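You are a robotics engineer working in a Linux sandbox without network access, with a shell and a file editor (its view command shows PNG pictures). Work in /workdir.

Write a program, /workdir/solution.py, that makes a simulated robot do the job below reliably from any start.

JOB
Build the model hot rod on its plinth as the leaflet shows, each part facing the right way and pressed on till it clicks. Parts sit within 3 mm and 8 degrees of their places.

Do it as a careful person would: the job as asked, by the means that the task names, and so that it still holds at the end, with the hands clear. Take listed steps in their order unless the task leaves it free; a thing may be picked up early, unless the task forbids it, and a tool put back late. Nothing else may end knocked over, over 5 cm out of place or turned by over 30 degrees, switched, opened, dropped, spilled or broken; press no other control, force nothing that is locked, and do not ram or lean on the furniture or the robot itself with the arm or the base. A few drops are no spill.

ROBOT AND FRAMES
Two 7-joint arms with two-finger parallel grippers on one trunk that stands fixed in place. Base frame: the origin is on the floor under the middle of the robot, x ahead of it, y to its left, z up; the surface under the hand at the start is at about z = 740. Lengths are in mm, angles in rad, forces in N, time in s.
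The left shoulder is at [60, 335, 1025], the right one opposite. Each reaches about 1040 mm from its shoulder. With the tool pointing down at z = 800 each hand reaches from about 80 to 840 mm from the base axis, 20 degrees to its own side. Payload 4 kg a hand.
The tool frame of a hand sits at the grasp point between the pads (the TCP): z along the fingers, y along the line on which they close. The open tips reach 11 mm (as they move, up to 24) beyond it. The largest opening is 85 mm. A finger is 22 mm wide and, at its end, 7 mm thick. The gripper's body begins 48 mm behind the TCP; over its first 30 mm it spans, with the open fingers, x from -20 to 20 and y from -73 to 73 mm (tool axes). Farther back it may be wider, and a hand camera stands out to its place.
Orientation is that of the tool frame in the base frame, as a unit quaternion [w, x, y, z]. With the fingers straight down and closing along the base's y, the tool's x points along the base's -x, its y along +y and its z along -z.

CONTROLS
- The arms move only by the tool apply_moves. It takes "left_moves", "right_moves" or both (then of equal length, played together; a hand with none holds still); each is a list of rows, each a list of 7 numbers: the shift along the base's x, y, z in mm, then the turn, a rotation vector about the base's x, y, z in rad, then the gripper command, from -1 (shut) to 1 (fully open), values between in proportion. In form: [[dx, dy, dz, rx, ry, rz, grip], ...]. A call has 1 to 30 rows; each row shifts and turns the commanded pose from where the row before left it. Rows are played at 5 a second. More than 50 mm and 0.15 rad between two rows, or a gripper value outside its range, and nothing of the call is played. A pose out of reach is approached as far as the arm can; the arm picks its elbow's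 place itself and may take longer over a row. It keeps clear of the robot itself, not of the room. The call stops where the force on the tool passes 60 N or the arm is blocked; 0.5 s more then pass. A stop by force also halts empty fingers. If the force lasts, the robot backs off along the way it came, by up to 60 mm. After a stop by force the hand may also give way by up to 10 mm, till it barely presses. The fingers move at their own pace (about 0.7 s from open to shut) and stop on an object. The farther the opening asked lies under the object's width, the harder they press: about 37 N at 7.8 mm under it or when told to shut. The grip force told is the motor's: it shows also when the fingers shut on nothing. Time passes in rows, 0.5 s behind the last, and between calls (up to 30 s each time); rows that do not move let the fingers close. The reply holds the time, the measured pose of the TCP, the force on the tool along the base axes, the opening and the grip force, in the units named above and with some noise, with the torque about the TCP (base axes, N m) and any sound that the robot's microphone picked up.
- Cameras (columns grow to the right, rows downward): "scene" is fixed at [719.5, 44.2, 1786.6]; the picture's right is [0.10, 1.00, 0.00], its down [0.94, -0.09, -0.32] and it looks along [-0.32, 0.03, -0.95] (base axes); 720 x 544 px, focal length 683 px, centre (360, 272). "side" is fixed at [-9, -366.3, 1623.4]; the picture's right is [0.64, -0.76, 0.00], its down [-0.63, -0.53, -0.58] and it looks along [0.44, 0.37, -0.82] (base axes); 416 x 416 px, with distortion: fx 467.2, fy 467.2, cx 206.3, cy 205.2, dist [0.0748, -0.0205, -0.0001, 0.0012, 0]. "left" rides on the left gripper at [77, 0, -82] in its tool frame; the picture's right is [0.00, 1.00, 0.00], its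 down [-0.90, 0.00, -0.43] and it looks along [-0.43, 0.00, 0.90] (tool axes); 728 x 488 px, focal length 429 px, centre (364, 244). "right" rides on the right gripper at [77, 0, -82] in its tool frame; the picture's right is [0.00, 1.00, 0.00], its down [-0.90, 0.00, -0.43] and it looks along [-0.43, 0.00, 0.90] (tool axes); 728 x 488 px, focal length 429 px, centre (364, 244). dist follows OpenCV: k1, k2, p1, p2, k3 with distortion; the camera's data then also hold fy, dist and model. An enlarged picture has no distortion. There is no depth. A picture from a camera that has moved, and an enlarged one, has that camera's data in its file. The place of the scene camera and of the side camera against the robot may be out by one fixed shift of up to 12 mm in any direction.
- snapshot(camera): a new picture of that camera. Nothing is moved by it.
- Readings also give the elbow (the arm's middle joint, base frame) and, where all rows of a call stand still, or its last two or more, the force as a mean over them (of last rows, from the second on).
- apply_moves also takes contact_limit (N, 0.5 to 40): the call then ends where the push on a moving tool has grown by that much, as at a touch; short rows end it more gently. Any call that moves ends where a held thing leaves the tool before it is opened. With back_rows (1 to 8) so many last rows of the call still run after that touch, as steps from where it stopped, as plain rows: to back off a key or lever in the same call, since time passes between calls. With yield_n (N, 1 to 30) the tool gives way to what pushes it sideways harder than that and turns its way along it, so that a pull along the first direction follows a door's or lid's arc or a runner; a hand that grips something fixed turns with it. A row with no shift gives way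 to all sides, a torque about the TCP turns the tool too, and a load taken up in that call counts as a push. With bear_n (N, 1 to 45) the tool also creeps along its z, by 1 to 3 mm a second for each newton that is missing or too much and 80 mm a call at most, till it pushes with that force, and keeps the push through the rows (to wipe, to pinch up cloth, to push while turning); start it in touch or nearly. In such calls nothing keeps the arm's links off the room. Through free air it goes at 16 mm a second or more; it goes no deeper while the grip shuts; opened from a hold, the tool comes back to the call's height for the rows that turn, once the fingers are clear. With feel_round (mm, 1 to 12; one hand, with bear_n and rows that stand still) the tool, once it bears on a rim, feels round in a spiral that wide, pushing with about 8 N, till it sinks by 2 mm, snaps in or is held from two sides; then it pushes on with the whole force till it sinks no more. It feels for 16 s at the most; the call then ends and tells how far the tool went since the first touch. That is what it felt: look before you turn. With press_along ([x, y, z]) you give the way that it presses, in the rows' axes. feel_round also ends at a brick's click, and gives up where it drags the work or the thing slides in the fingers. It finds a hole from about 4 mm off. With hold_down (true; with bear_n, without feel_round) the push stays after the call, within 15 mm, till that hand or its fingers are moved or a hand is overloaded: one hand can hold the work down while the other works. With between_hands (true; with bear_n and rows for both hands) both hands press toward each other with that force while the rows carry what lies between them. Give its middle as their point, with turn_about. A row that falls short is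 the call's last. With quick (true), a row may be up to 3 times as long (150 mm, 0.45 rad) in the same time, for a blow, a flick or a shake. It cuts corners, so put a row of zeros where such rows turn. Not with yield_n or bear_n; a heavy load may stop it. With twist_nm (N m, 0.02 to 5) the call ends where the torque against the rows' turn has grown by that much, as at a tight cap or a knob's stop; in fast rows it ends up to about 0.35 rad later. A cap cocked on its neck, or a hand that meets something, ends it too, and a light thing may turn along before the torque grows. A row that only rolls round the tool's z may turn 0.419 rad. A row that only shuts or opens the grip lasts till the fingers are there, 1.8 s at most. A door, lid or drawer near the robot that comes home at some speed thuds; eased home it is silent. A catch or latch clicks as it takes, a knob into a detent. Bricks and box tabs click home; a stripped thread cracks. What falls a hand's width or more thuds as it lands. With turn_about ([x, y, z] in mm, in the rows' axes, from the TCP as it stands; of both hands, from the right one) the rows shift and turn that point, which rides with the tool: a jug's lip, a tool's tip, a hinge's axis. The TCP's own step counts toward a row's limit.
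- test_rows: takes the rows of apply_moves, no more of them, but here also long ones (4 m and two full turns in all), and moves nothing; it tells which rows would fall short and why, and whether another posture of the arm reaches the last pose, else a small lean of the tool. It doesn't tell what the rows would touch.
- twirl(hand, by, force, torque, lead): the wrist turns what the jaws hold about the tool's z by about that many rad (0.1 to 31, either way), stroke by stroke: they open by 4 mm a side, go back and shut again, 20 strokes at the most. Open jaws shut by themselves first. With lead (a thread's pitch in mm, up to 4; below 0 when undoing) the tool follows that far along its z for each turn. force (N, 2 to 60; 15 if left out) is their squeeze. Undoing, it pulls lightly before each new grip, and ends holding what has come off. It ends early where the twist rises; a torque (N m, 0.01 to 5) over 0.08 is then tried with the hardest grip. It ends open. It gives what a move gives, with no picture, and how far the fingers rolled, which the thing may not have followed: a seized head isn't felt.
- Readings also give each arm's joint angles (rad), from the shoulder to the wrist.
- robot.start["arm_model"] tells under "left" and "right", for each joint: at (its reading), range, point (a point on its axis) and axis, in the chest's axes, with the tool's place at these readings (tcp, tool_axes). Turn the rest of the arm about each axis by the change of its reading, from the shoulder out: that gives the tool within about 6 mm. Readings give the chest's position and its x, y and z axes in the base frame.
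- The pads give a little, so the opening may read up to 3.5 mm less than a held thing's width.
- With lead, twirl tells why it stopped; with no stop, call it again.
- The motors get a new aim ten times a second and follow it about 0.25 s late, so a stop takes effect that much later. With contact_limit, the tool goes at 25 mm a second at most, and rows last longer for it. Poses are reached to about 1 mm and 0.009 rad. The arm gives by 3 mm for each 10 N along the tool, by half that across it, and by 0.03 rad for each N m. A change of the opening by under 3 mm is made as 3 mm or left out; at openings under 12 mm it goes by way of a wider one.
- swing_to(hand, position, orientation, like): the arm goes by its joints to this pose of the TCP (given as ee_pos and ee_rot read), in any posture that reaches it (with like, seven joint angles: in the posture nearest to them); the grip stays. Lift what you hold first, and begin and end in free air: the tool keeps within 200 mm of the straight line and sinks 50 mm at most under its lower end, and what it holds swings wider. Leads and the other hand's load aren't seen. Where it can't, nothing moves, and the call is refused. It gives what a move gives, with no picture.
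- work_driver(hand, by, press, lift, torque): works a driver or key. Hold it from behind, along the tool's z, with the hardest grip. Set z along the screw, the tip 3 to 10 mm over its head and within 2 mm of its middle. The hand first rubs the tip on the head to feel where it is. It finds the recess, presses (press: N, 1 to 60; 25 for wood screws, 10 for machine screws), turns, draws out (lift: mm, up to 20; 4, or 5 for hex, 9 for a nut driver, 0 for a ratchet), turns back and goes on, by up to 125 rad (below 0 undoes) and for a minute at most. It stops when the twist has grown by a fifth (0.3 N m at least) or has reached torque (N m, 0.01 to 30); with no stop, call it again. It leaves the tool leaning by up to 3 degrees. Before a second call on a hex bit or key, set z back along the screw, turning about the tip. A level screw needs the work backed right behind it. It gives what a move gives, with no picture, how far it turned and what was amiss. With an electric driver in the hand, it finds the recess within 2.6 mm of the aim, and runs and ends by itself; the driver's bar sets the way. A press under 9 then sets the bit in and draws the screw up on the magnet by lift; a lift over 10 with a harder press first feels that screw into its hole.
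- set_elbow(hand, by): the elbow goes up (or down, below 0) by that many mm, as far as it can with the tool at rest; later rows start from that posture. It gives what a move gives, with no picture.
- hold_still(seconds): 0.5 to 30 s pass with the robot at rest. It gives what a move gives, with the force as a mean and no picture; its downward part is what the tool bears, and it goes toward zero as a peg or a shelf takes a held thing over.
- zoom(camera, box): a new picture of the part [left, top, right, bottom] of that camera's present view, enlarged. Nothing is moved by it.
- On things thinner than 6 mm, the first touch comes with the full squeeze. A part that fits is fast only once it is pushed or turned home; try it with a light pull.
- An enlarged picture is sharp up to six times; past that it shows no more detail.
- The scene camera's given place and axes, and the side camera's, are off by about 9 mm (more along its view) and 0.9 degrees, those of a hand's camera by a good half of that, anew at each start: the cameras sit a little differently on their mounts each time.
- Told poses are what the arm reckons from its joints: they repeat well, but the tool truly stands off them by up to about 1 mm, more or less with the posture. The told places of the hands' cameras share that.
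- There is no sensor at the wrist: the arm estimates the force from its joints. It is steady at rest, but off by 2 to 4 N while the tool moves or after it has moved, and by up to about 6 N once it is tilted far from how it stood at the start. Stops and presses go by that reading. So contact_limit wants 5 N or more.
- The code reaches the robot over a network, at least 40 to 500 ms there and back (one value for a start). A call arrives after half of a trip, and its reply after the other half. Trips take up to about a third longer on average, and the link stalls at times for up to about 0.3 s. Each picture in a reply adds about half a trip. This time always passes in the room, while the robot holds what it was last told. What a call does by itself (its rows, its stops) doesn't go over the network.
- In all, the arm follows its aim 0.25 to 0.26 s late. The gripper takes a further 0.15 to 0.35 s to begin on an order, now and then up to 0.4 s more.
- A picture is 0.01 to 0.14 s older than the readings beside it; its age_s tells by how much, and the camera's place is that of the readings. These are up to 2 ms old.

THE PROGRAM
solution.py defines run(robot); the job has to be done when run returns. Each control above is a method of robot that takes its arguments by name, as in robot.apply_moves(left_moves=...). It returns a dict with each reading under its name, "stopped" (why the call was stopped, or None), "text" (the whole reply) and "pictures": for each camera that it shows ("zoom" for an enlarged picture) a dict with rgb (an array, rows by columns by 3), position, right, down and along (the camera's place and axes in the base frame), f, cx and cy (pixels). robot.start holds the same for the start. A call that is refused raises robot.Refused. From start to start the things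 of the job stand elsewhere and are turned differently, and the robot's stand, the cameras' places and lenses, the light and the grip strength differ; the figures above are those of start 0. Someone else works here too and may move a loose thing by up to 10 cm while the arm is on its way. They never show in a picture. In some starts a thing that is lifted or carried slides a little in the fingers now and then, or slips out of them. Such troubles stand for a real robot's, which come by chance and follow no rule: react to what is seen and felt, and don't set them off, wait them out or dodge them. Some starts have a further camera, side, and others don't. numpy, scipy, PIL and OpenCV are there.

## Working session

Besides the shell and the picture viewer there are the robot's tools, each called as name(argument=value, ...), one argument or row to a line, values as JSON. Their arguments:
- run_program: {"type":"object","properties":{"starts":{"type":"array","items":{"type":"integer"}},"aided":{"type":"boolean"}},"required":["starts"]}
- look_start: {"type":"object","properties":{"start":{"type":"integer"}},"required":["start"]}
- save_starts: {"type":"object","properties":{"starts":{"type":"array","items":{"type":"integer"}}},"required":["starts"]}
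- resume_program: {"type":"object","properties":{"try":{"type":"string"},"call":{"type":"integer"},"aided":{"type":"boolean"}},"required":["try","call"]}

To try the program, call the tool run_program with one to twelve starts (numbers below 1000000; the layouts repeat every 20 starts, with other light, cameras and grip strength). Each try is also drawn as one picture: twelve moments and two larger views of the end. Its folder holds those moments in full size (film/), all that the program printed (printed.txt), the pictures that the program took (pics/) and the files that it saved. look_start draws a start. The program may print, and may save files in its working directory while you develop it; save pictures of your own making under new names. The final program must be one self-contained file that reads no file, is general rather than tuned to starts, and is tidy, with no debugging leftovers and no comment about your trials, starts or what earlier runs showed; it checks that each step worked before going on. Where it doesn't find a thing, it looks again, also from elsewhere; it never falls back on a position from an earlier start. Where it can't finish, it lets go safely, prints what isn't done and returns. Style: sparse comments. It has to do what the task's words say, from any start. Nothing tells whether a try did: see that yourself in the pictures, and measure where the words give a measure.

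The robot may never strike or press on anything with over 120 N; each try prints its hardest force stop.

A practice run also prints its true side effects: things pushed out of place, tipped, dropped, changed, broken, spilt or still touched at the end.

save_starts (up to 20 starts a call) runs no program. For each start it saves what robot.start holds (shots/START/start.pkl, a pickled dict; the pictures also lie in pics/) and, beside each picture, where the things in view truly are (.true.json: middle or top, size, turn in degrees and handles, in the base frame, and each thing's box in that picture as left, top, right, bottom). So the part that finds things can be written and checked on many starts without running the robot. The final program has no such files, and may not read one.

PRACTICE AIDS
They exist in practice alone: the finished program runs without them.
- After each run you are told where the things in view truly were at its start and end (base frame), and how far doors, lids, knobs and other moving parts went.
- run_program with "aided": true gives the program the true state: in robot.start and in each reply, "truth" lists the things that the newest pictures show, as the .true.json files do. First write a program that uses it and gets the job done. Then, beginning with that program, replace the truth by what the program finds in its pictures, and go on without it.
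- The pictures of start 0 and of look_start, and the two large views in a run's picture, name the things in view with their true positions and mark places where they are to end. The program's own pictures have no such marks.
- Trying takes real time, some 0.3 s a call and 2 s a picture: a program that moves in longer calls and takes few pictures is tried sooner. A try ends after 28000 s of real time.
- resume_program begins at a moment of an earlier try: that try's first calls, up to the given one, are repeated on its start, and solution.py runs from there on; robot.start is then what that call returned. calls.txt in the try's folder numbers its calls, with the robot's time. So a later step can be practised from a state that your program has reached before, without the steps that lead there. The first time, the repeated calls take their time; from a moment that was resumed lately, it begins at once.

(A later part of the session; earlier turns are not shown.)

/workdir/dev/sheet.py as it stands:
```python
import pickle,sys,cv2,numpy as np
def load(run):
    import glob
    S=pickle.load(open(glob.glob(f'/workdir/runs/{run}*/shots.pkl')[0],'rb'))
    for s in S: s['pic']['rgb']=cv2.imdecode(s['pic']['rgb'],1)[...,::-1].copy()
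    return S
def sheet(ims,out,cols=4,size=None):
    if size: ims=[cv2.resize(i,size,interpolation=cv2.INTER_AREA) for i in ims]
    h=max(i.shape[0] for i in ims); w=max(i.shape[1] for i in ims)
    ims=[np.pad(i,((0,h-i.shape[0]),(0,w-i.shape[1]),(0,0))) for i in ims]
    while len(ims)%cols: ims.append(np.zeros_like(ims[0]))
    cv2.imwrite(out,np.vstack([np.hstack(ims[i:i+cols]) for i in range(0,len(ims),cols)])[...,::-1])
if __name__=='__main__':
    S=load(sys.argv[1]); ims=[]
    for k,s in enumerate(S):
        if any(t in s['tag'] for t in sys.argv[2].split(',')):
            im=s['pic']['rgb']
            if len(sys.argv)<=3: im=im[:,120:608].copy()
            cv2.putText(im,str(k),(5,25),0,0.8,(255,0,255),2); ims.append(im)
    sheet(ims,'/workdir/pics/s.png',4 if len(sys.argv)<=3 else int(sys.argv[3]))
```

```bash
cd /workdir && cat src/k_work.py src/i_survey.py dev/dev.py dev/xr.py dev/from.sh dev/lg.sh dev/sf.py
```

```text
# ---------------------------------------------------------------- handling the parts

def examine(cell, hand, part, tool):
    """Takes the part's pose afresh from two places over the coming grasp."""
    kind, views = part.kind, []
    hover = hand.T
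    for side in (1, -1):
        hand.move(hand.above([hover @ pose((-15, 40 * side, 0))])[0])
        views.append(hand.look(part.centre, kind.shape.radius + 14).behind(cell.fixtures() + cell.loose(part)))
    floors = [TABLE, TABLE + BOARD, apply(part.T, kind.shape.corners)[:, 2].min()]
    found = sightings(views, kind, [part.centre[:2]], floors, [part.T])
    favour = 1.12 if part.sure else 1.03
    _, quality, T = max(found, key=lambda f: f[0] * (favour if kind.same(f[2], part.T, 8, 0.5) else 1))
    note('examine', kind.name, quality, gap(T, part.T, kind.shape.centre), [round(f[0]) for f in found], show=(views, kind.shape, T))
    part.last_seen = part.centre
    if quality < 0.3:
        part.T = None
        raise Trouble(f'the {kind.name} is not where it was')
    part.T = T


def take(cell, hand, part, place, aside):
    """Picks the part up; gives the way to let it go on the table, or None if it can go onto the car."""
    hand.other.park()
    part.routes, looked = Routes(cell, hand, part, place), None
    for _ in range(4):
        tool, width, release = plan_pick(cell, hand, part, aside)
        if looked is not None and np.less(gap(looked, tool), (25, 0.3)).all():
            break
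        hand.travel(hand.access(tool[None], along_tool(tool))[0][0])
        hand.command = 85
        examine(cell, hand, part, tool)
        looked = tool
    else:
        raise Trouble(f'the pictures of the {part.kind.name} disagree')
    near = shifted(tool, 0.7 * along_tool(tool))
    hand.command = min(max(width + SPARE, 15), 85)
    hand.glide(hand.above([shifted(tool, along_tool(tool))])[0])
    hand.glide(near, touch=10)
    hand.move(near)
    hand.glide(tool, touch=8)
    hold = inverse(hand.T) @ part.T
    hand.set_opening(0)
    note('grip', hand.opening, width, cell.reading[hand.name + '_grip_force'], hand.force)
    part.sure = False
    if not max(width - 5.5, 1.5) < hand.opening < width + 3:
        hand.set_opening(min(max(width, hand.opening) + SPARE, 85))
        raise Trouble(f'the {part.kind.name} is not in the grip')
    part.last_seen, part.T = part.centre, None
    hand.held, hand.hold, hand.width = part, hold, width
    hand.glide(shifted(hand.T, 25 * Z))
    hand.glide(hand.above([hand.T])[0])
    return release


def check_hold(hand):
    """Finds how the part sits in the fingers now, and gives the view that shows it."""
    shape, T, R = hand.held.kind.shape, hand.T @ hand.hold, hand.T[:3, :3]
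    if hand.is_empty:
        raise Trouble(f'the {hand.held.kind.name} has slipped out')
    views = [hand.look(apply(T, shape.centre), shape.radius + 10)]
    snug, loose = springs((0.8, 0.6, 0.8), (0.03, 0.04, 0.03), R), springs((6, 1, 6), (0.05, 0.3, 0.05), R)
    found = [fit(views, shape, T, (2, 1, 0.6), snug), fit(views, shape, T, (5, 2, 1, 0.6), loose, starts=60)]
    supports = [edge_support(views, shape, found[0])[0], edge_support(views, shape, found[1])[0] - 0.03]
    if max(supports) < 0.45:
        for dx, dz, angle in itertools.product((-6, 0, 6), (-5, 0, 5, 10), (-0.7, -0.35, 0, 0.35, 0.7)):
            start = nudged(T, np.r_[R @ (dx, 0, dz), angle * R[:, 1]], apply(hand.T, 10 * Z))
            found.append(fit(views, shape, start, (4, 2, 1), loose, every=2))
            supports.append(edge_support(views, shape, found[-1])[0] - 0.06)
    best = found[np.argmax(supports)]
    note('hold', supports[:2], max(supports), (apply(best, shape.centre) - apply(T, shape.centre)) @ R,
         np.degrees(turn_vector(best[:3, :3] @ T[:3, :3].T)) @ R, show=(views, shape, best))
    if max(supports) < 0.3:
        raise Unclear(f'the {hand.held.kind.name} is not to be made out in the grip')
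    hand.hold = inverse(hand.T) @ best
    return views[0]


def let_go(hand, T):
    """Opens the fingers and leaves the part at T."""
    part = hand.held
    hand.set_opening(min(max(hand.opening, hand.width) + SPARE - 1, 85))
    hand.held, part.T, part.last_seen = None, T, apply(T, part.kind.shape.centre)
    hand.withdraw()


def choose_spot(cell, hand, release):
    """A spot for the held part, to lie in the way given if its hold allows that, or at last just as it hangs."""
    part, grasps, grip = hand.held, hand.held.kind.grasps, inverse(hand.hold)
    costs = np.array([floor_cost((T @ grip)[None], hand.width - 1, -0.8)[0] + cost + part.routes.to_go[rest] - 8 * (k == release)
                      for k, (rest, T, cost) in enumerate(grasps.releases)])
    hanging = resting(part.kind.shape, DOWN @ hand.hold[:3, :3])
    hanging[2, 3] += max(tip_reach(hand.width) + 2 - (hanging @ grip)[2, 3], 0)
    ways = [grasps.releases[k][:2] for k in np.argsort(costs)[:np.isfinite(costs).sum()]]
    for rest, T in ways + [(np.argmax([T[2, :3] @ hanging[2, :3] for T in grasps.rests]), hanging)]:
        if spot := find_spot(cell, hand, part, grip, hand.width, rest, T):
            return rest, spot[0] @ T, spot[0] @ grasps.rests[rest], spot[1]
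    raise NoWay(f'no place for the {part.kind.name}')


def put_down(cell, hand, release=None):
    part = hand.held
    for _ in range(3):
        rest, T, at_rest, posture = choose_spot(cell, hand, release)
        planned = T @ inverse(hand.hold)
        hand.travel(posture)
        try:
            check_hold(hand)
            part.sure = True
        except Unclear:
            part.sure = False
        tool = T @ inverse(hand.hold)
        if np.less(gap(tool, planned), (2, 0.06)).all():
            break
    hand.glide(shifted(tool, (6 if part.sure else 30) * Z), touch=10)
    hand.feed(shifted(tool, -2 * Z), -Z, 3)
    let_go(hand, at_rest)
    part.rests.append(rest)


# ---------------------------------------------------------------- getting to know the table

def slanted(tilt, bearing):
    """The direction that leans from straight down by tilt toward the bearing."""
    return np.array([np.sin(tilt) * np.cos(bearing), np.sin(tilt) * np.sin(bearing), -np.cos(tilt)])


def overview(cell, by):
    views = []
    for hand in cell.hands.values():
        for x, y, direction in ((540, 60, (0.5, -0.2 * hand.side, -1)), (450, 310, (0.35, 0, -1))):
            if hand.go_view(np.array([x, 40 + y * hand.side, TABLE]) + by, direction, 480):
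                views.append(hand.look())
    return views


def find_roughly(cell):
    """Looks for the plinth and the leaflet's stand behind it, from further places if need be."""
    views = [hand.look(settle=False) for hand in cell.hands.values()]
    for by in ((0, 0, 0), (-90, 0, 0), (60, 0, 30)):
        views += overview(cell, by)
        guesses = sweep(views, CHASSIS, (480, 40), (240, 330), np.arange(0, 360, 4), 4)
        support, plinth = best_of((rough_support(views, CHASSIS, T), T) for T in guesses)
        guesses = sweep(views, STAND, plinth[:2, 3] + (190, 0), (130, 200), np.arange(-24, 25, 3), 4)
        stand_support, stand = best_of((rough_support(views, STAND, T), T) for T in guesses)
        note('rough', support, stand_support)
        if support > 0.42 and stand_support > 0.3:
            break
    if support < 0.38:
        raise Trouble('the plinth is not to be seen')
    cell.plinth, cell.stand = plinth, stand
    grid = table_grid(plinth[:2, 3], (120, 400), 10)
    for hand in cell.hands.values():
        hand.wood = np.median(np.vstack([on_grid(view, view.softened, grid, TABLE)[on_grid(view, view.free, grid, TABLE) > 0]
                                         for view in views if view.hand is hand]), axis=0)
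    return views


def calibrate_cameras(cell, views):
    close, middle = [], apply(cell.plinth, (0, 0, 45))
    for hand in list(cell.hands.values())[::-1]:
        hand.other.park()
        for yaw, tilt, height in ((0, 0.15, 190), (1.4, 0, 105), (0, -0.2, 110), (-1.4, 0, 180)):
            axes = [turn(-tilt * Y) @ turn((yaw + a) * Z) @ DOWN for a in (0, 0.3, -0.3)]
            if hand.go_any([pose(middle - R @ (77 - 0.38 * (height + 82), 0, height), R) for R in axes]):
                close.append(hand.look(middle, 110, tiles=2))
    plinth = best_of((rough_support(close, CHASSIS, T), T) for T in (cell.plinth, cell.plinth @ HALF_ROLL))[1]
    cell.plinth = calibrate(close + [v for v in views if share_shown(v, CHASSIS, plinth) > 0.7], plinth)[0]
    for view in views:
        view.T = view.told @ view.hand.correction
    cell.stand = best_fit(views, STAND, [cell.stand])[1]


def find_board(cell, views, shape, middle, half, degrees):
    views = [view.behind([(STAND, cell.stand), (CHASSIS, cell.plinth)] + cell.boards) for view in views]
    support, T = best_fit(views, shape, sweep(views, shape, middle, half, degrees, 3))
    note('board', support, T)
    return T if support > 0.2 else None


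def look_over(hand, point, radius, distance, count=4):
    """Enlarged views of a patch of the table from several sides."""
    hand.other.park()
    views = []
    for tilt, bearing in ((0.5, 1.3), (0.5, 0), (0.5, -1.3), (0.1, np.pi), (0.45, 0.65), (0.45, -0.65), (0.2, 0)):
        if len(views) < count and hand.go_view(point, slanted(tilt, bearing * hand.side), distance):
            views.append(hand.look(point, radius, tiles=2 if radius > 100 else 1).behind(hand.load))
    if not views:
        raise NoWay(f'the {hand.name} camera cannot get over {point.round()}')
    return views


def take_stock(cell, views, middle, half, wanted):
    """Checks the parts that should lie in a patch of the table, and searches it for those wanted that are missing."""
    views = [view.behind([(STAND_ZONE, cell.stand), (cell.car, cell.plinth)]) for view in views]
    for part in cell.parts:
        if part.T is not None and (abs(part.centre[:2] - middle) < half).all():
            shape, others = part.kind.shape, [view.behind(cell.loose(part)) for view in views]
            if sum(share_shown(view, shape, part.T) for view in others) > 1.5:
                T = fit(others, shape, part.T)
                part.last_seen, part.T = part.centre, T if judge(others, shape, T)[1] > 0.22 else None
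    missing = [part for part in cell.parts if part.T is None and wanted(part) and part not in (
        hand.held for hand in cell.hands.values())]
    floors = [TABLE, TABLE + BOARD]
    if (abs(cell.plinth[:2, 3] - middle) < np.add(half, 60)).all() and any(part.last_seen is not None for part in missing):
        floors += [TABLE + 15.6, TABLE + DECK + 4]
    views = [view.behind(cell.loose()) for view in views]
    for kind, T in search_patch(views, [part.kind for part in missing], middle, half, floors):
        part = next(part for part in missing if part.kind is kind and part.T is None)
        part.T, part.sure = T, False
        note('found', kind.name, T)


def survey(cell):
    wide = find_roughly(cell)
    calibrate_cameras(cell, wide)
    for hand in cell.hands.values():
        likely, degrees = cell.plinth[:2, 3] + (20, 290 * hand.side), np.arange(-9, 10, 3)
        mat = find_board(cell, wide, MAT, likely, (130, 150), degrees)
        middle = (likely if mat is None else mat[:2, 3]) + (-30, 0)
        views = look_over(hand, np.r_[middle, TABLE + 15], 230, 470)
        mat = cell.mats[hand.name] = find_board(cell, views + wide, MAT, middle + (30, 0), (90, 90), degrees)
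        if mat is None:
            raise Trouble(f'the {hand.name} mat is not to be seen')
        cell.boards.append((MAT, mat))
        rack = find_board(cell, views + wide, RACK, mat[:2, 3] + (-175, 0), (60, 130), np.arange(-36, 37, 4))
        cell.boards += [] if rack is None else [(RACK, rack)]
        take_stock(cell, views, mat[:2, 3] + (-30, 0), (190, 180), lambda part: part.kind.side == hand.name)


def search_for(cell, part):
    """Looks for a missing part where it was last, and then all over the table; tells whether it is found."""
    sides = sorted(cell.mats, key=lambda name: name != part.kind.side)
    mats = [cell.mats[name][:2, 3] + (-30, 0) for name in sides]
    patches = [] if part.last_seen is None else [(part.last_seen[:2], 130)]
    patches += [(mats[0], 200), (cell.plinth[:2, 3] + (-40, 0), 200), (mats[1], 200)]
    patches += [(mats[0] + (x, y), 150) for x in (-110, 130) for y in (-130, 130)]
    for middle, half in patches:
        hand = cell.hands['left' if middle[1] > cell.plinth[1, 3] else 'right']
        try:
            views = look_over(hand, np.r_[middle, TABLE + 15], half + 10, 170 + 1.5 * half)
        except NoWay:
            continue
        take_stock(cell, views, middle, (half, half), lambda other: other.last_seen is not None or other is part)
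        if part.T is not None:
            break
    part.given_up = part.T is None
    return not part.given_up


def level(T):
    return pose((*T[:2, 3], TABLE), frame(Z, T[:3, 1]))


def refit_car(cell, views, reaches, play):
    """Takes the car's pose afresh from these pictures, and tells how well they bear it out."""
    T = fit(views, cell.car, cell.plinth, reaches, springs((play, play, 1.5), (0.004, 0.004, play / 100)),
            level(cell.plinth), starts=8)
    support = firm(*edge_support(views, cell.car, T))
    note('car', support, apply(inverse(cell.plinth), T[:3, 3]), np.degrees(turn_vector(T[:3, :3] @ cell.plinth[:3, :3].T)), show=(views, cell.car, T))
    if support > 0.27:
        cell.plinth = T
    return support > 0.27


def search_for_car(cell, hand):
    views = look_over(hand, cell.plinth[:3, 3] + 30 * Z, 230, 470, count=3)
    views = [view.behind([(STAND_ZONE, cell.stand)]) for view in views]
    guesses = sweep(views, CHASSIS, cell.plinth[:2, 3], (130, 130), np.arange(0, 360, 4), 4)
    support, T = best_fit(views, cell.car, [cell.plinth] + guesses + [T @ HALF_ROLL for T in guesses])
    if support < 0.25:
        raise Trouble('the car is not to be seen')
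    cell.plinth = T


import pickle as _pk, time as _time, os as _os
_REC=[]; _IMS=[]; _T0=_time.time(); _CELL=[None]; _N=[0]
def _fmt(x):
    if isinstance(x,np.ndarray) and x.shape==(4,4): return str(x[:3,3].round(1))+str(np.degrees(turn_vector(x[:3,:3])).round(0))
    if isinstance(x,np.ndarray): return str(x.round(2) if abs(x).max()<3 else x.round(1))
    if isinstance(x,(list,tuple)): return '('+' '.join(map(_fmt,x))+')'
    if isinstance(x,(float,np.floating)): return '%.2f'%x
    return str(x)
def note(*a,show=None):
    c=_CELL[0]; line=' '.join(map(_fmt,a))
    with open('log.txt','a') as f: f.write('%d t%.0f r%.0f v%d '%(_N[0],c.reading['time_s'] if c else 0,_time.time()-_T0,len(_REC))+line+'\n')
    if show is not None:
        with open('fits.pkl','ab') as f: _pk.dump((a[0],[v.number for v in show[0]],next((k.name for k in EASIEST_FIRST if k.shape is show[1]),'car'),show[2],line),f)
_look=Hand.look
def _rec_look(self,*a,**k):
    v=_look(self,*a,**k); R=v.told[:3,:3]; c=self.cell
    r=dict(tag='',hand=self.name,tool=v.tool,opening=self.opening,corr=self.correction.copy(),time=c.reading['time_s'],wood=self.wood,other=(self.other.T,self.other.opening),
        held=(self.held.kind.name if self.held else None,self.hold),plinth=c.plinth,built=len(c.built),
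        pic=dict(rgb=cv2.imencode('.jpg',v.rgb[...,::-1],[1,95])[1],position=v.told[:3,3],right=R[:,0],down=R[:,1],along=R[:,2],f=v.f,cx=v.middle[0]+.5,cy=v.middle[1]+.5))
    with open('views.pkl','ab') as f: _pk.dump(r,f)
    v.number=len(_REC); _REC.append(0)
    return v
Hand.look=_rec_look
class _Counting:
    def __init__(s,r,start=None): s._r=r; s.start=start or r.start; s.Refused=r.Refused
    def __getattr__(s,n):
        f=getattr(s._r,n)
        def g(**k):
            _N[0]+=1
            r=f(**k)
            if r.get('stopped') or r.get('heard'): note('   !',n,str(r.get('stopped'))[:150],r.get('heard') or '')
            return r
        return g
def _state(c):
    st={k:v for k,v in c.robot.start.items() if k!='pictures'}
    st['pictures']={h:dict(c.robot.start['pictures'][h],rgb=np.zeros_like(c.robot.start['pictures'][h]['rgb'])) for h in HANDS}
    return dict(start=st,n=_N[0],plinth=c.plinth,stand=c.stand,mats=c.mats,boards=[(s is MAT,T) for s,T in c.boards],built=len(c.built),
        parts=[(EASIEST_FIRST.index(p.kind),p.T,p.last_seen,p.sure) for p in c.parts],
        hands={n:(h.correction,h.wood,h.command,c.parts.index(h.held) if h.held else None,h.hold,getattr(h,'width',0)) for n,h in c.hands.items()},reading={k:v for k,v in c.reading.items() if k!='pictures'})
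def checkpoint(c,name):
    _pk.dump(_state(c),open(f'state_{name}.pkl','wb')); note('== checkpoint',name)
def restore(robot,path):
    S=_pk.load(open(path,'rb')); now=robot.start
    c=Cell(_Counting(robot,S['start'])); c.reading=now or S['reading']; _N[0]=S['n']; _CELL[0]=c
    c.plinth,c.stand,c.mats=S['plinth'],S['stand'],S['mats']; c.boards=[(MAT if m else RACK,T) for m,T in S['boards']]
    c.built+=[(k.shape,T) for k,T in LEAFLET[:S['built']-1]]; c.car=Assembly(c.built); c.parts=[]; c.clicks=S['built']-1
    for k,T,seen,sure in S['parts']:
        p=Part(EASIEST_FIRST[k]); p.T,p.last_seen,p.sure=T,seen,sure; c.parts.append(p)
    for n,(corr,wood,cmd,held,hold,w) in S['hands'].items():
        h=c.hands[n]; h.correction,h.wood,h.command,h.hold,h.width=corr,wood,cmd,hold,w; h.held=None if held is None else c.parts[held]
    return c
def fresh(robot):
    c=_CELL[0]=Cell(_Counting(robot)); return c
FROM=None
def run(robot):
    if FROM: c=restore(robot,FROM)
    else:
        c=fresh(robot); survey(c); checkpoint(c,'m0')
    for n in range(len(c.built)-1,len(LEAFLET)):
        build(c,*LEAFLET[n])
        checkpoint(c,'m%d'%(n+1))
    for h in c.hands.values(): h.park()
#!/bin/bash
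# usage: from.sh run state
f=$(ls /workdir/runs/$1*/state_$2.pkl); echo "FROM='$f'" > /tmp/from.py; /workdir/mk.sh /workdir/dev/xr.py /tmp/from.py $3; grep "checkpoint $2\$" $(dirname $f)/log.txt; echo $f
#!/bin/bash
# usage: lg.sh run [pattern]
grep -v 'the force on the tool changed by as much' /workdir/runs/$1*/log.txt | sed 's/  */ /g; s/\[ /[/g; s/\. / /g; s/\.\]/]/g' | cut -c1-${W:-200} | grep -E "${2:-.}"
# show fits: sf.py run regex [size] [cols] [from] [to]
import sys,re; sys.path.insert(0,'/workdir/dev')
from lib import *
get,R,F=views_of(sys.argv[1]); size=int(sys.argv[3]) if len(sys.argv)>3 else 320; cols=int(sys.argv[4]) if len(sys.argv)>4 else 4
a=int(sys.argv[5]) if len(sys.argv)>5 else 0; b=int(sys.argv[6]) if len(sys.argv)>6 else 9999
ims=[]
for tag,ks,name,T,line in F:
    if re.search(sys.argv[2],line+' '+name):
        for k in ks:
            if a<=k<=b:
                v=get(k); sh=KIND[name].shape if name!='car' else car_of(v.rec['built'])
                if name=='car': ims.append(cv2.resize(overlay(v,[(sh,T)],label=f'{k} car'),(size*3//2,size))[:,size//4:size//4+size])
                else: ims.append(overlay(v,[(sh,T)],float(os.environ.get('CROP',1.4)),size,f'{k} {tag} {name}'))
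print(len(ims)); grid_of(ims[:40],cols,'/workdir/pics/sf.png')
```

```bash
cd /workdir && W=190 dev/lg.sh 020 | awk '$1>=1264 && $1<=1562' | cut -d' ' -f1,4- | head -90
```

```text
1264 v77 MOUNTED seat True 0.75 [-1.4 -0.1 -0 ][1 -2 0]
1264 v77 == checkpoint m15
1264 v77 plan windscreen right 24.37 up [-0.99 -0.01 -0.13] tilt 14.80 w 50.60 room 4.37 [-0.26 0 0.97]
1272 v79 examine windscreen 0.92 (5.30 3.09) (253 236 236 232 220 208)
1272 v79 plan windscreen right 33.91 up [0.84 0.06 -0.54] tilt 11.08 w 50.60 room 5.68 [0.93 -0 -0.38]
1277 v79 grip 52.40 50.60 36.10 [0.6 -0.6 -0.9]
1287 v80 hold (0.55 0.63) 0.63 [0.86 0.04 1.07] [0.1 9.3 -0.3]
1290 v81 hold (0.65 0.70) 0.70 [0.02 0.07 0.07] [0.4 3.1 -0.5]
1293 v81 fed 1.90 [0.08 -0.49 1.9 ] [0.4 1.2 4 ]
1296 v81 plan windscreen right 24.60 up [0.93 0 -0.38] tilt 59.66 w 50.80 room 12.00 [0.26 0 0.97]
1304 v83 examine windscreen 1.08 (3.69 0.08) (277 256 245 238 234 179)
1304 v83 plan windscreen right 39.91 up [0.9 0.01 -0.44] tilt 4.01 w 50.60 room 12.00 [0.93 -0 -0.38]
1312 v85 examine windscreen 0.68 (4.41 0.09) (215 202 200 198 169 131)
1312 v85 plan windscreen right 27.74 up [0.93 0.04 -0.37] tilt 59.01 w 50.58 room 12.00 [0.26 0 0.97]
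1320 v87 examine windscreen 0.97 (2.76 0.11) (266 255 255 247 247 200)
1320 v87 plan windscreen right 27.84 up [0.89 0.02 -0.46] tilt 64.82 w 50.58 room 12.00 [0.26 0 0.97]
1325 v87 grip 51.60 50.58 36.30 [-1 1.1 0.5]
1334 v88 hold (0.40 0.77) 0.77 [-1.89 0.1 1.02] [-0.35 0 0.31]
1337 v89 hold (0.82 0.79) 0.82 [-0.03 0.02 -0 ] [-0.08 -0 0.06]
1339 v89 fed 0.96 [0.73 -0.18 0.96] [-0.3 -0.7 3.3]
1342 v89 plan windscreen right 4.97 up [0 0 1] tilt 0.00 w 50.80 room 12.00 None
1350 v91 examine windscreen 0.63 (10.55 3.14) (143 114 113 106 100 100)
1350 v91 plan windscreen right 4.77 up [-0.02 0.06 1 ] tilt 3.38 w 50.80 room 12.00 None
1355 v91 grip 52.40 50.80 36.50 [0.2 1.2 -0.5]
1361 v92 hold (0.47 0.51) 0.51 [-1.21 -0 0.08] [-0.2 6.3 0.4]
1362 v93 car 0.41 [-0.54 -0.46 -0.2 ] [-0.13 -0.04 0.02]
1365 v94 hold (0.37 0.59) 0.59 [2.5 0 3.5] [-0.09 -0.34 0.09]
1366 v95 car 0.46 [-0.38 0.05 0.14] [-0.01 -0.04 0.03]
1370 v96 hold (0.58 0.55) 0.58 [0.21 -0.01 0.12] [0.04 0.32 -0.05]
1371 v97 car 0.50 [-0.64 -0.26 -0.37] [0.01 0.06 -0.14]
1374 v97 off [-0.4 0.9 4 ] [-1.9 -1.2 11 ] room 5.64 tilt 5.78
1385 v97 fed 7.22 [0.1 3.7 7.2] [-2.6 0.5 21.3]
1386 v97 ! apply_moves stopped in row 3 (right hand): it sank and bears again, or is held from two sides; the commanded pose is now the measured one 
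1386 v97 FELT [-0.8 -0.4 4.5] [-0.2 3.2 -1 ] 396, -5.934]
1390 v98 hold (0.30 0.69) 0.69 [-1.81 -0.03 0.4 ] [-0.1 15.7 0.1]
1391 v99 car 0.48 [0.25 0.11 -0.15] [-0.02 -0.03 0.02]
1394 v99 off [0.77 0.31 1.03] [0.3 -0.6 0.1] room 4.43 tilt 21.49
1399 v99 fed 8.03 [0.7 0.2 8 ] [-1.8 -2.5 11.6]
1400 v99 ! apply_moves stopped in row 3 (right hand): it sank and bears again, or is held from two sides; the commanded pose is now the measured one 
1400 v99 FELT [1.3 1.5 3.8] [-1.1 1.9 2.4] 1.571, -5.934]
1404 v100 hold (0.56 0.77) 0.77 [-0.99 -0.19 0.08] [0.22 2.73 -0.17]
1405 v101 car 0.36 [-1.62 1.3 -0.33] [0 0.17 0.12]
1408 v101 off [0.94 -0.22 0.41] [-1 0.3 -0.8] room 3.64 tilt 24.21
1414 v101 fed 3.62 [0.6 0.1 3.6] [-2.5 -1 8.6]
1415 v101 FELT [-3 -9.1 3.4] [-1.4 4.7 4.9] -0.019, 0.641, -2.101]
1417 v101 TROUBLE the windscreen does not go onto its peg
1426 v102 hold (0.71 0.75) 0.75 [-1.32 0.08 1.13] [-0.09 2.03 -0.11]
1429 v102 fed 3.50 [0.4 0.7 3.5] [0.5 -2.5 5.2]
1432 v102 plan windscreen right 5.00 up [0 0 1] tilt 0.00 w 50.80 room 12.00 None
1440 v104 examine windscreen 0.80 (1.53 0.28) (182 163 156 141 136 114)
1440 v104 plan windscreen right 5.12 up [0.27 0.04 0.96] tilt 8.74 w 50.80 room 12.00 None
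1445 v104 grip 51.60 50.80 36.60 [1 0.4 0.1]
1451 v105 hold (0.50 0.51) 0.51 [-1.25 0.09 -1.97] [-0.1 10.6 0.2]
1452 v106 car 0.30 [1.73 -2.69 0.88] [0.01 -0.17 -0.9 ]
1455 v107 hold (0.49 0.49) 0.49 [2.75 0.07 2.3 ] [-0.3 1.41 0.14]
1456 v108 car 0.34 [0.38 0.26 0.05] [0.01 0.14 -0.28]
1460 v109 hold (0.61 0.66) 0.66 [0.68 -0.06 -2.19] [0.2 4.6 -0 ]
1461 v110 car 0.34 [0.33 -0.13 -0.23] [0.01 -0.05 -0.01]
1464 v110 off [-0.51 0.24 -0.15] [1.3 1.8 0.8] room 3.18 tilt 8.96
1469 v110 fed 5.25 [-0.5 0.1 5.3] [-2.1 -2.1 11.6]
1470 v110 ! apply_moves stopped in row 3 (right hand): it sank and bears again, or is held from two sides; the commanded pose is now the measured one 
1470 v110 FELT [-1 3.3 0.1] [0.6 0.8 0.9] .189, -2.618]
1481 v110 press [2.5 5.4 8.4 11.1 14.2 18.3 21.1 24.2 27.1 28.1 30.9] [-4.9 -6.8 31.7] [0.4 1.3 -1.1] 51.60
1486 v110 press plan 0.00 1.22 0.09
1491 v110 fed -0.10 [0.59 0.31 -0.1 ] [-0.6 1.9 1.9]
1495 v110 press [0.3 0 -0.6 1.3] [1 2.1 1.6] [0.1 0 -8.6] 0.00
1501 v111 MOUNTED windscreen False 0.25 [-0.1 0.5 0.4][0 2 1]
1501 v111 TROUBLE the windscreen has not clicked on
1506 v111 plan windscreen left 4.76 up [-0.04 -0 1 ] tilt 2.18 w 50.80 room 4.39 None
1514 v113 examine windscreen 0.36 (1.20 0.26) (99 40 26 23 15 14)
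1514 v113 plan windscreen left 5.86 up [-0.25 0.13 0.96] tilt 10.27 w 50.80 room 3.63 None
1519 v113 ! apply_moves None pop
1519 v113 grip 0.00 50.80 26.90 [0.3 -1 2.4]
1520 v113 ! apply_moves None snap
1520 v113 TROUBLE the windscreen is not in the grip
1524 v113 plan windscreen left 5.68 up [-0.25 0.13 0.96] tilt 10.27 w 50.80 room 3.63 None
1531 v115 examine windscreen 0.24 (3.58 0.14) (63 41 41 33 33 12)
1531 v115 TROUBLE the windscreen is not where it was
1558 v119 found windscreen [591.9 123.2 749.3][-4 -108 -1]
1558 v119 noway no way to take the windscreen
1560 v119 noway no way to take the windscreen
1560 v119 plan roll bar right 14.43 up [0 -0.01 1 ] tilt 0.30 w 44.93 room 12.00 [0 0 1]
```

```bash
cd /workdir && CROP=1.5 python3 dev/sf.py 020 'windscreen' 300 6 78 116
```

```text
29
```

View /workdir/pics/sf.png

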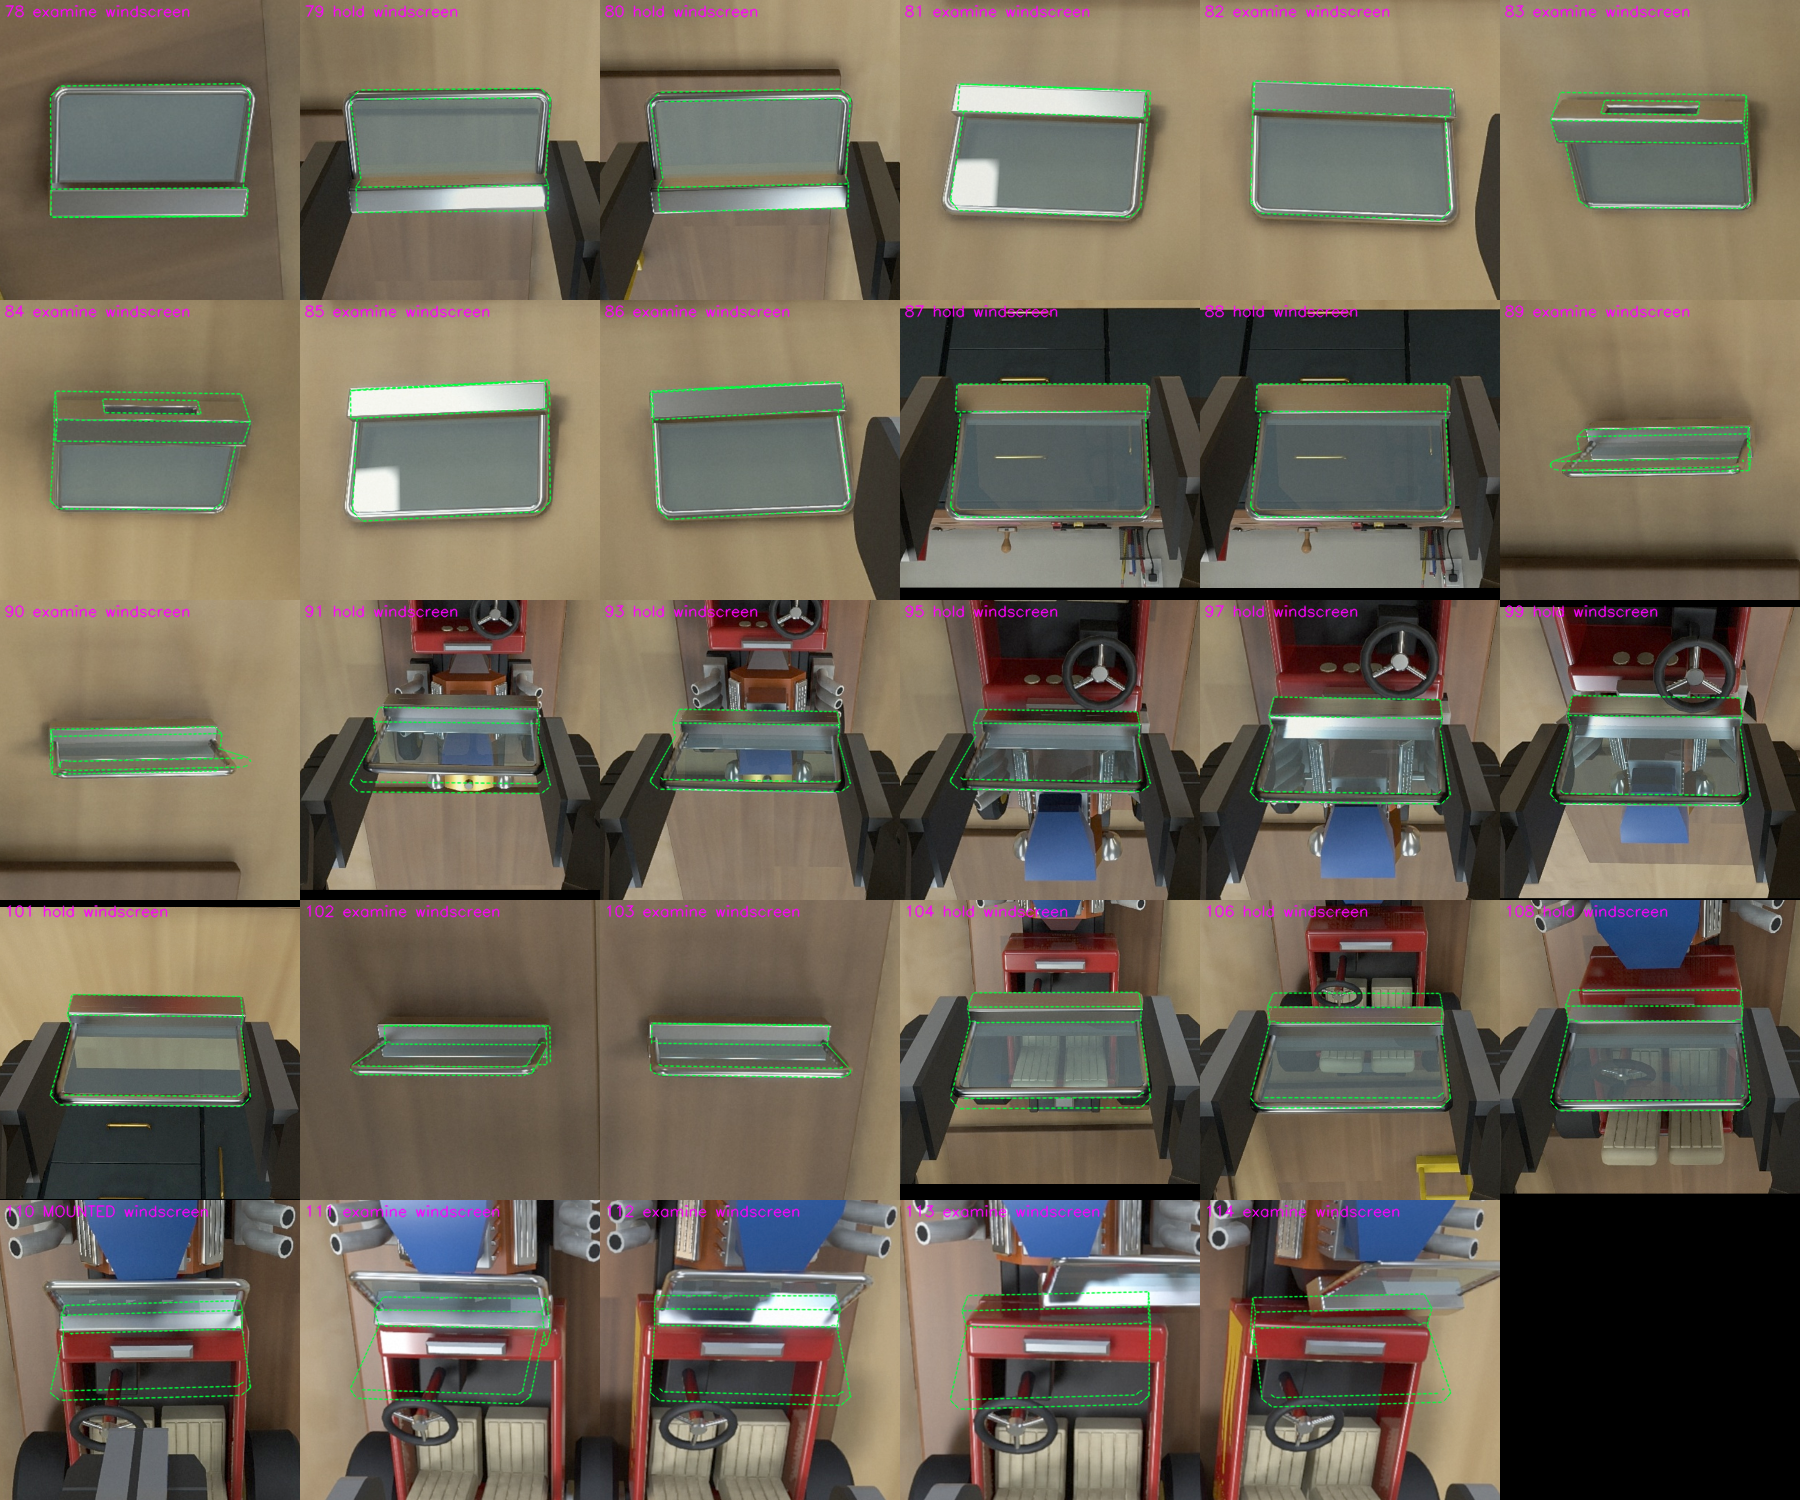

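```bash
cd /workdir && cat dev/lib.py dev/pfit.py dev/tune.py
```

```text
import sys,glob,pickle,os,time,json
sys.path.insert(0,'/workdir/dev')
from sheet import load,sheet
for _f in sorted(glob.glob('/workdir/src/*.py')): exec(compile(open(_f).read(),_f,'exec'))
def note(*a,show=None): print(*[round(x,2) if isinstance(x,float) else x for x in a])
np.set_printoptions(precision=2,suppress=True,linewidth=200)
def overlay(view,items,crop=None,size=None,label='',flip=False):
    im=(255*(view.rgb/255.)**0.8).astype('u1')
    pts=[]
    for shape,T in items:
        k=visible_edges(view,shape,T); P=apply(T,shape.edge_points[k]); t=shape.tangents[k]@T[:3,:3].T*shape.lengths[k,None]*0.3
        pts.append((view.project(P-t)[0],view.project(P+t)[0]))
    s=1; o=np.zeros(2)
    if crop is not None:
        uv=view.project(np.vstack([apply(T,sh.corners) for sh,T in items]))[0]; c=(uv.min(0)+uv.max(0))/2; r=(uv.max(0)-uv.min(0)).max()/2*crop
        s=size/2/r; o=c-r
        im=cv2.warpAffine(im,np.array([[s,0,-o[0]*s],[0,s,-o[1]*s]]),(size,size),flags=cv2.INTER_LINEAR)
    for A,B in pts:
        for a,b in zip((A-o)*s*16,(B-o)*s*16): cv2.line(im,tuple(a.astype(int).tolist()),tuple(b.astype(int).tolist()),(0,255,60),1,cv2.LINE_AA,4)
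    if flip: im=im[::-1,::-1].copy()
    cv2.putText(im,label,(4,16),0,0.5,(255,0,255),1,cv2.LINE_AA)
    return im
def yawpose(p,deg): return pose(p,turn(Z*np.radians(deg)))
class H_:
    def __init__(s,name): s.name=name; s.correction=np.eye(4); s.wood=np.array([127.,100,76])
def loadv(run,tags=None):
    S=load(run); hands={h:H_(h) for h in HANDS}; out=[]
    for k,s in enumerate(S):
        if tags and not any(s['tag'].startswith(t) for t in tags): continue
        im=s['pic']['rgb']
        if im.shape[1]>800: s['pic']['rgb']=stitched([[im[:488,:728],im[:488,728:]],[im[488:,:728],im[488:,728:]]])
        v=View(s['pic'],s['corr']); v.hand=hands[s['hand']]; v.tool=s['tool']; v.tag=s['tag']; v.number=k; v.rec=s
        v.blockers=[(fingers(round(s['opening'])),s['tool'])]; out.append(v)
    return out,hands
def pp(T): return str(T[:3,3].round(1))+str(np.degrees(turn_vector(T[:3,:3])).round(2))
def ortho(v,T,O,U,V,ur,vr,k=8,grid=5,label=''):
    u=np.arange(ur[0],ur[1],1/k); w=np.arange(vr[1],vr[0],-1/k)
    P=np.array(O,float)+u[None,:,None]*np.array(U,float)+w[:,None,None]*np.array(V,float)
    im=sample(v.rgb,v.project(apply(T,P))[0]); im=(255*(im/255.)**0.8).astype('u1'); g=im.copy()
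    for a in np.arange(np.ceil(ur[0]/grid)*grid,ur[1],grid):
        x=int(round((a-ur[0])*k)); cv2.line(g,(x,0),(x,9999),(0,255,255),1)
    for a in np.arange(np.ceil(vr[0]/grid)*grid,vr[1],grid):
        y=int(round((vr[1]-a)*k)); cv2.line(g,(0,y),(9999,y),(0,255,255),1)
    im=cv2.addWeighted(im,0.7,g,0.3,0)
    for a in np.arange(np.ceil(ur[0]/grid/2)*grid*2,ur[1],grid*2): cv2.putText(im,f'{a:.0f}',(int((a-ur[0])*k)-8,12),0,0.4,(255,255,0),1)
    for a in np.arange(np.ceil(vr[0]/grid/2)*grid*2,vr[1],grid*2): cv2.putText(im,f'{a:.0f}',(0,int((vr[1]-a)*k)+4),0,0.4,(255,255,0),1)
    cv2.putText(im,label,(30,im.shape[0]-6),0,0.5,(255,0,255),1)
    return im
class Cc: pass
def scene(st):
    """calibrated mat views of a start, by side, and the layout"""
    f=f'/workdir/dev/scene{st}.pkl'
    run={6:'010',0:'010'}.get(st,RUNS.get(st,'011'))+f'_start{st}'
    V,H=loadv(run)
    if not os.path.exists(f):
        views=V[:6]; c=Cc()
        g=sweep(views, CHASSIS, (480, 40), (240, 330), np.arange(0, 360, 4), 4); T=best_of((rough_support(views,CHASSIS,T),T) for T in g)[1]
        g=sweep(views, STAND, T[:2, 3] + (190, 0), (130, 200), np.arange(-24, 25, 3), 4); S=best_of((rough_support(views,STAND,T),T) for T in g)[1]
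        c.plinth=calibrate([v for v in V[6:] if v.tag!='mat' and v.size[0]>800],T)[0]
        for v in V: v.T=v.told@v.hand.correction
        c.stand=best_fit(views,STAND,[S])[1]; c.boards=[]
        for side in (1,-1):
            M=find_board(c,views,MAT,c.plinth[:2,3]+(20,290*side),(130,150),np.arange(-9,10,3))
            vs=[v for v in V if v.tag=='mat' and (v.hand.name=='left')==(side>0)]
            if edge_support(vs,MAT,M)[1]>1000: M=best_fit(vs,MAT,[M])[1]
            c.boards.append((MAT,M))
            c.boards.append((RACK,find_board(c,vs+views,RACK,M[:2,3]+(-175,0),(60,130),np.arange(-36,37,4))))
        pickle.dump(dict(plinth=c.plinth,stand=c.stand,boards=[T for _,T in c.boards],corr={h:H[h].correction for h in H}),open(f,'wb'))
    L=pickle.load(open(f,'rb')); c=Cc(); c.plinth,c.stand=L['plinth'],L['stand']; c.boards=list(zip((MAT,RACK,MAT,RACK),L['boards'])); c.parts=[]
    for v in V: v.T=v.told@L['corr'][v.hand.name]
    c.views={h:[v for v in V if v.tag=='mat' and v.hand.name==h] for h in HANDS}; c.mats=dict(zip(HANDS,L['boards'][::2]))
    for h in HANDS:
        g=table_grid(c.plinth[:2,3],(120,400),10); px=[on_grid(v,v.softened,g,TABLE)[on_grid(v,v.free,g,TABLE)>0] for v in V[:6] if v.hand.name==h]
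        H[h].wood=np.median(np.vstack(px),0)
    c.truth={}
    for j in glob.glob(f'/workdir/shots/{st%20}/pics/*.true.json'):
        for t in json.load(open(j))['things']: c.truth[(t['name'],tuple(t['centre']))]=t
    c.truth=list(c.truth.values())
    return c
RUNS={}
_src=open('/workdir/dev/dev.py').read()
exec(_src[_src.index('class _Counting'):_src.index('def checkpoint')]); exec(_src[_src.index('def restore'):]); import pickle as _pk; _N=[0]; _CELL=[None]
class NoRobot:
    start=None; Refused=RuntimeError
def state(run,name): return restore(NoRobot(),glob.glob(f'/workdir/runs/{run}*/state_{name}.pkl')[0])
def _all(f):
    out=[]
    with open(f,'rb') as h:
        while True:
            try: out.append(pickle.load(h))
            except EOFError: return out
def views_of(run):
    d=glob.glob(f'/workdir/runs/{run}*')[0]; R=_all(d+'/views.pkl'); cache={}
    def get(k):
        if k not in cache:
            s=R[k]; v=View(dict(s['pic'],rgb=cv2.imdecode(s['pic']['rgb'],1)[...,::-1]),s['corr']); v.hand=H_(s['hand']); v.hand.correction=s['corr']
            if s['wood'] is not None: v.hand.wood=s['wood']
            v.tool=s['tool']; v.rec=s; v.number=k
            v.blockers=[(fingers(round(s['opening'])),s['tool']),(gripper(round(s['other'][1])),s['other'][0])]; cache[k]=v
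        return cache[k]
    return get,R,(_all(d+'/fits.pkl') if os.path.exists(d+'/fits.pkl') else [])
KIND={k.name:k for k in EASIEST_FIRST}
@lru_cache(None)
def car_of(n): return Assembly([(CHASSIS,np.eye(4))]+[(k.shape,T) for k,T in LEAFLET[:n-1]])
def grid_of(ims,cols,out):
    h,w=ims[0].shape[:2]; ims=ims+[np.zeros_like(ims[0])]*(-len(ims)%cols)
    cv2.imwrite(out,np.vstack([np.hstack(ims[i:i+cols]) for i in range(0,len(ims),cols)])[...,::-1])
from lib import *

def nodes(fn,p):
    P,O=fn(p); return np.vstack([q for _,q in P]+[q for _,q in O])
def pfit(fn,p,groups,reaches,fixed=(),sig_view=(0.4,0.003),prior=1.0,step=1.0,p0=None,quiet=False):
    """groups: list of dict(T, views=[[View..] per arm pose]); each arm pose gets a small free offset"""
    fn(p); keys=[k for k in p if k not in fixed]; p0=p0 or dict(p)
    for reach in reaches:
        sh=Shape(*fn(p),step=step); N0=nodes(fn,p)
        dN=np.array([(nodes(fn,{**p,k:p[k]+0.01})-N0)/0.01 for k in keys]).reshape(len(keys),len(N0),3)
        a,b,t=sh.anchors; dP=dN[:,a]*(1-t[:,None])+dN[:,b]*t[:,None]
        n=len(keys)+sum(6+6*len(g['views']) for g in groups); H=np.eye(n)*1e-3; G=np.zeros(n); at=len(keys)
        H[np.arange(at),np.arange(at)]+=prior; G[:at]+=prior*np.array([p0[k]-p[k] for k in keys])
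        sup=[]
        for g in groups:
            ga=at; at+=6; T=g['T']; piv=apply(T,sh.centre); g.setdefault('off',np.zeros((len(g['views']),6)))
            for j,vs in enumerate(g['views']):
                idx=np.r_[np.arange(len(keys)),ga+np.arange(6),at+np.arange(6)]
                m=Matches(vs,sh,nudged(T,g['off'][j],piv),reach); J6=m.jacobian
                if len(m.index):
                    o,s=m.nearest(np.zeros(6),0.4*reach)
                    J=np.c_[np.einsum('knj,nj->nk',dP[:,m.index],m.ways@T[:3,:3]),J6,J6]; w=m.lengths*s*np.minimum(1,(0.25/m.pixels)**2)
                    H[np.ix_(idx,idx)]+=(J.T*w)@J; G[idx]+=J.T@(w*o); sup.append(m.support().mean())
                s=np.repeat((1.5/np.array(sig_view))**2,3); H[idx[-6:],idx[-6:]]+=s; G[idx[-6:]]-=s*g['off'][j]; at+=6
        d=np.linalg.solve(H,G); at=len(keys)
        for k,x in zip(keys,d): p[k]+=x
        for g in groups:
            g['T']=nudged(g['T'],d[at:at+6],apply(g['T'],sh.centre)); at+=6
            g['off']+=d[at:at+6*len(g['views'])].reshape(-1,6); at+=6*len(g['views'])
    sd=np.sqrt(np.diag(np.linalg.inv(H)))[:len(keys)]
    if not quiet: print(fn.__name__,'sup %.2f'%np.mean(sup),' '.join(f'{k}={p[k]:.2f}'+('?' if s>0.4 else '') for k,s in zip(keys,sd)))
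    return Shape(*fn(p),step=step)
def corr(x): return pose(x[:3],turn(x[3:]/100))
def oldviews(run,C,pred=lambda k,s:True):
    out=[]
    for k,s in enumerate(load(run)):
        if not pred(k,s): continue
        v=View(s['pic'],C[s['hand']]); v.tool=reading_pose(s['state'],s['hand']); v.tag=s['tag']; v.number=k; v.name=s['hand']
        v.blockers=[(fingers(min(85,round(s['state'][s['hand']+'_grip_width']))),v.tool)]; out.append(v)
    return out
C0={'left':pose((-2.2,0.2,-5.7),turn(np.radians([.2,-.27,-.06]))),'right':pose((8.4,2,2.2),turn(np.radians([-.08,.55,.12])))}
def bypose(V):
    G=[]
    for v in V:
        if G and np.linalg.norm(G[-1][0].eye-v.eye)<3: G[-1].append(v)
        else: G.append([v])
    return G
"""fit the float literals of a model function in src/b_parts.py"""
from lib import *
import re
import pfit as _pf
def source(name):
    s=open('/workdir/src/b_parts.py').read()
    return re.search(r'def %s_model\(.*?(?=\n\n\ndef |\Z)'%name,s,re.S).group(0)
FL=re.compile(r'(?<![\w.])\d+\.\d+')
def param_model(name):
    src=source(name); vals=[m.group(0) for m in FL.finditer(src)]; it=iter(range(999))
    code=FL.sub(lambda m:'_P[%d]'%next(it),src); G=dict(globals()); exec(code,G)
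    scale=[0.04 if len(v.split('.')[1])>1 else 1 for v in vals]
    keys=[f'{i}:{v}' for i,v in enumerate(vals)]
    def fn(p):
        G['_P']=[p.setdefault(k,float(v)/s)*s for k,v,s in zip(keys,vals,scale)]
        return G[name+'_model']()
    fn.__name__=name
    def write(p):
        it=iter(range(999))
        def rep(m):
            i=next(it); return ('%.2f' if scale[i]<1 else '%.1f')%(p[keys[i]]*scale[i])
        new=FL.sub(rep,src); s=open('/workdir/src/b_parts.py').read(); open('/workdir/src/b_parts.py','w').write(s.replace(src,new))
    return fn,write
```

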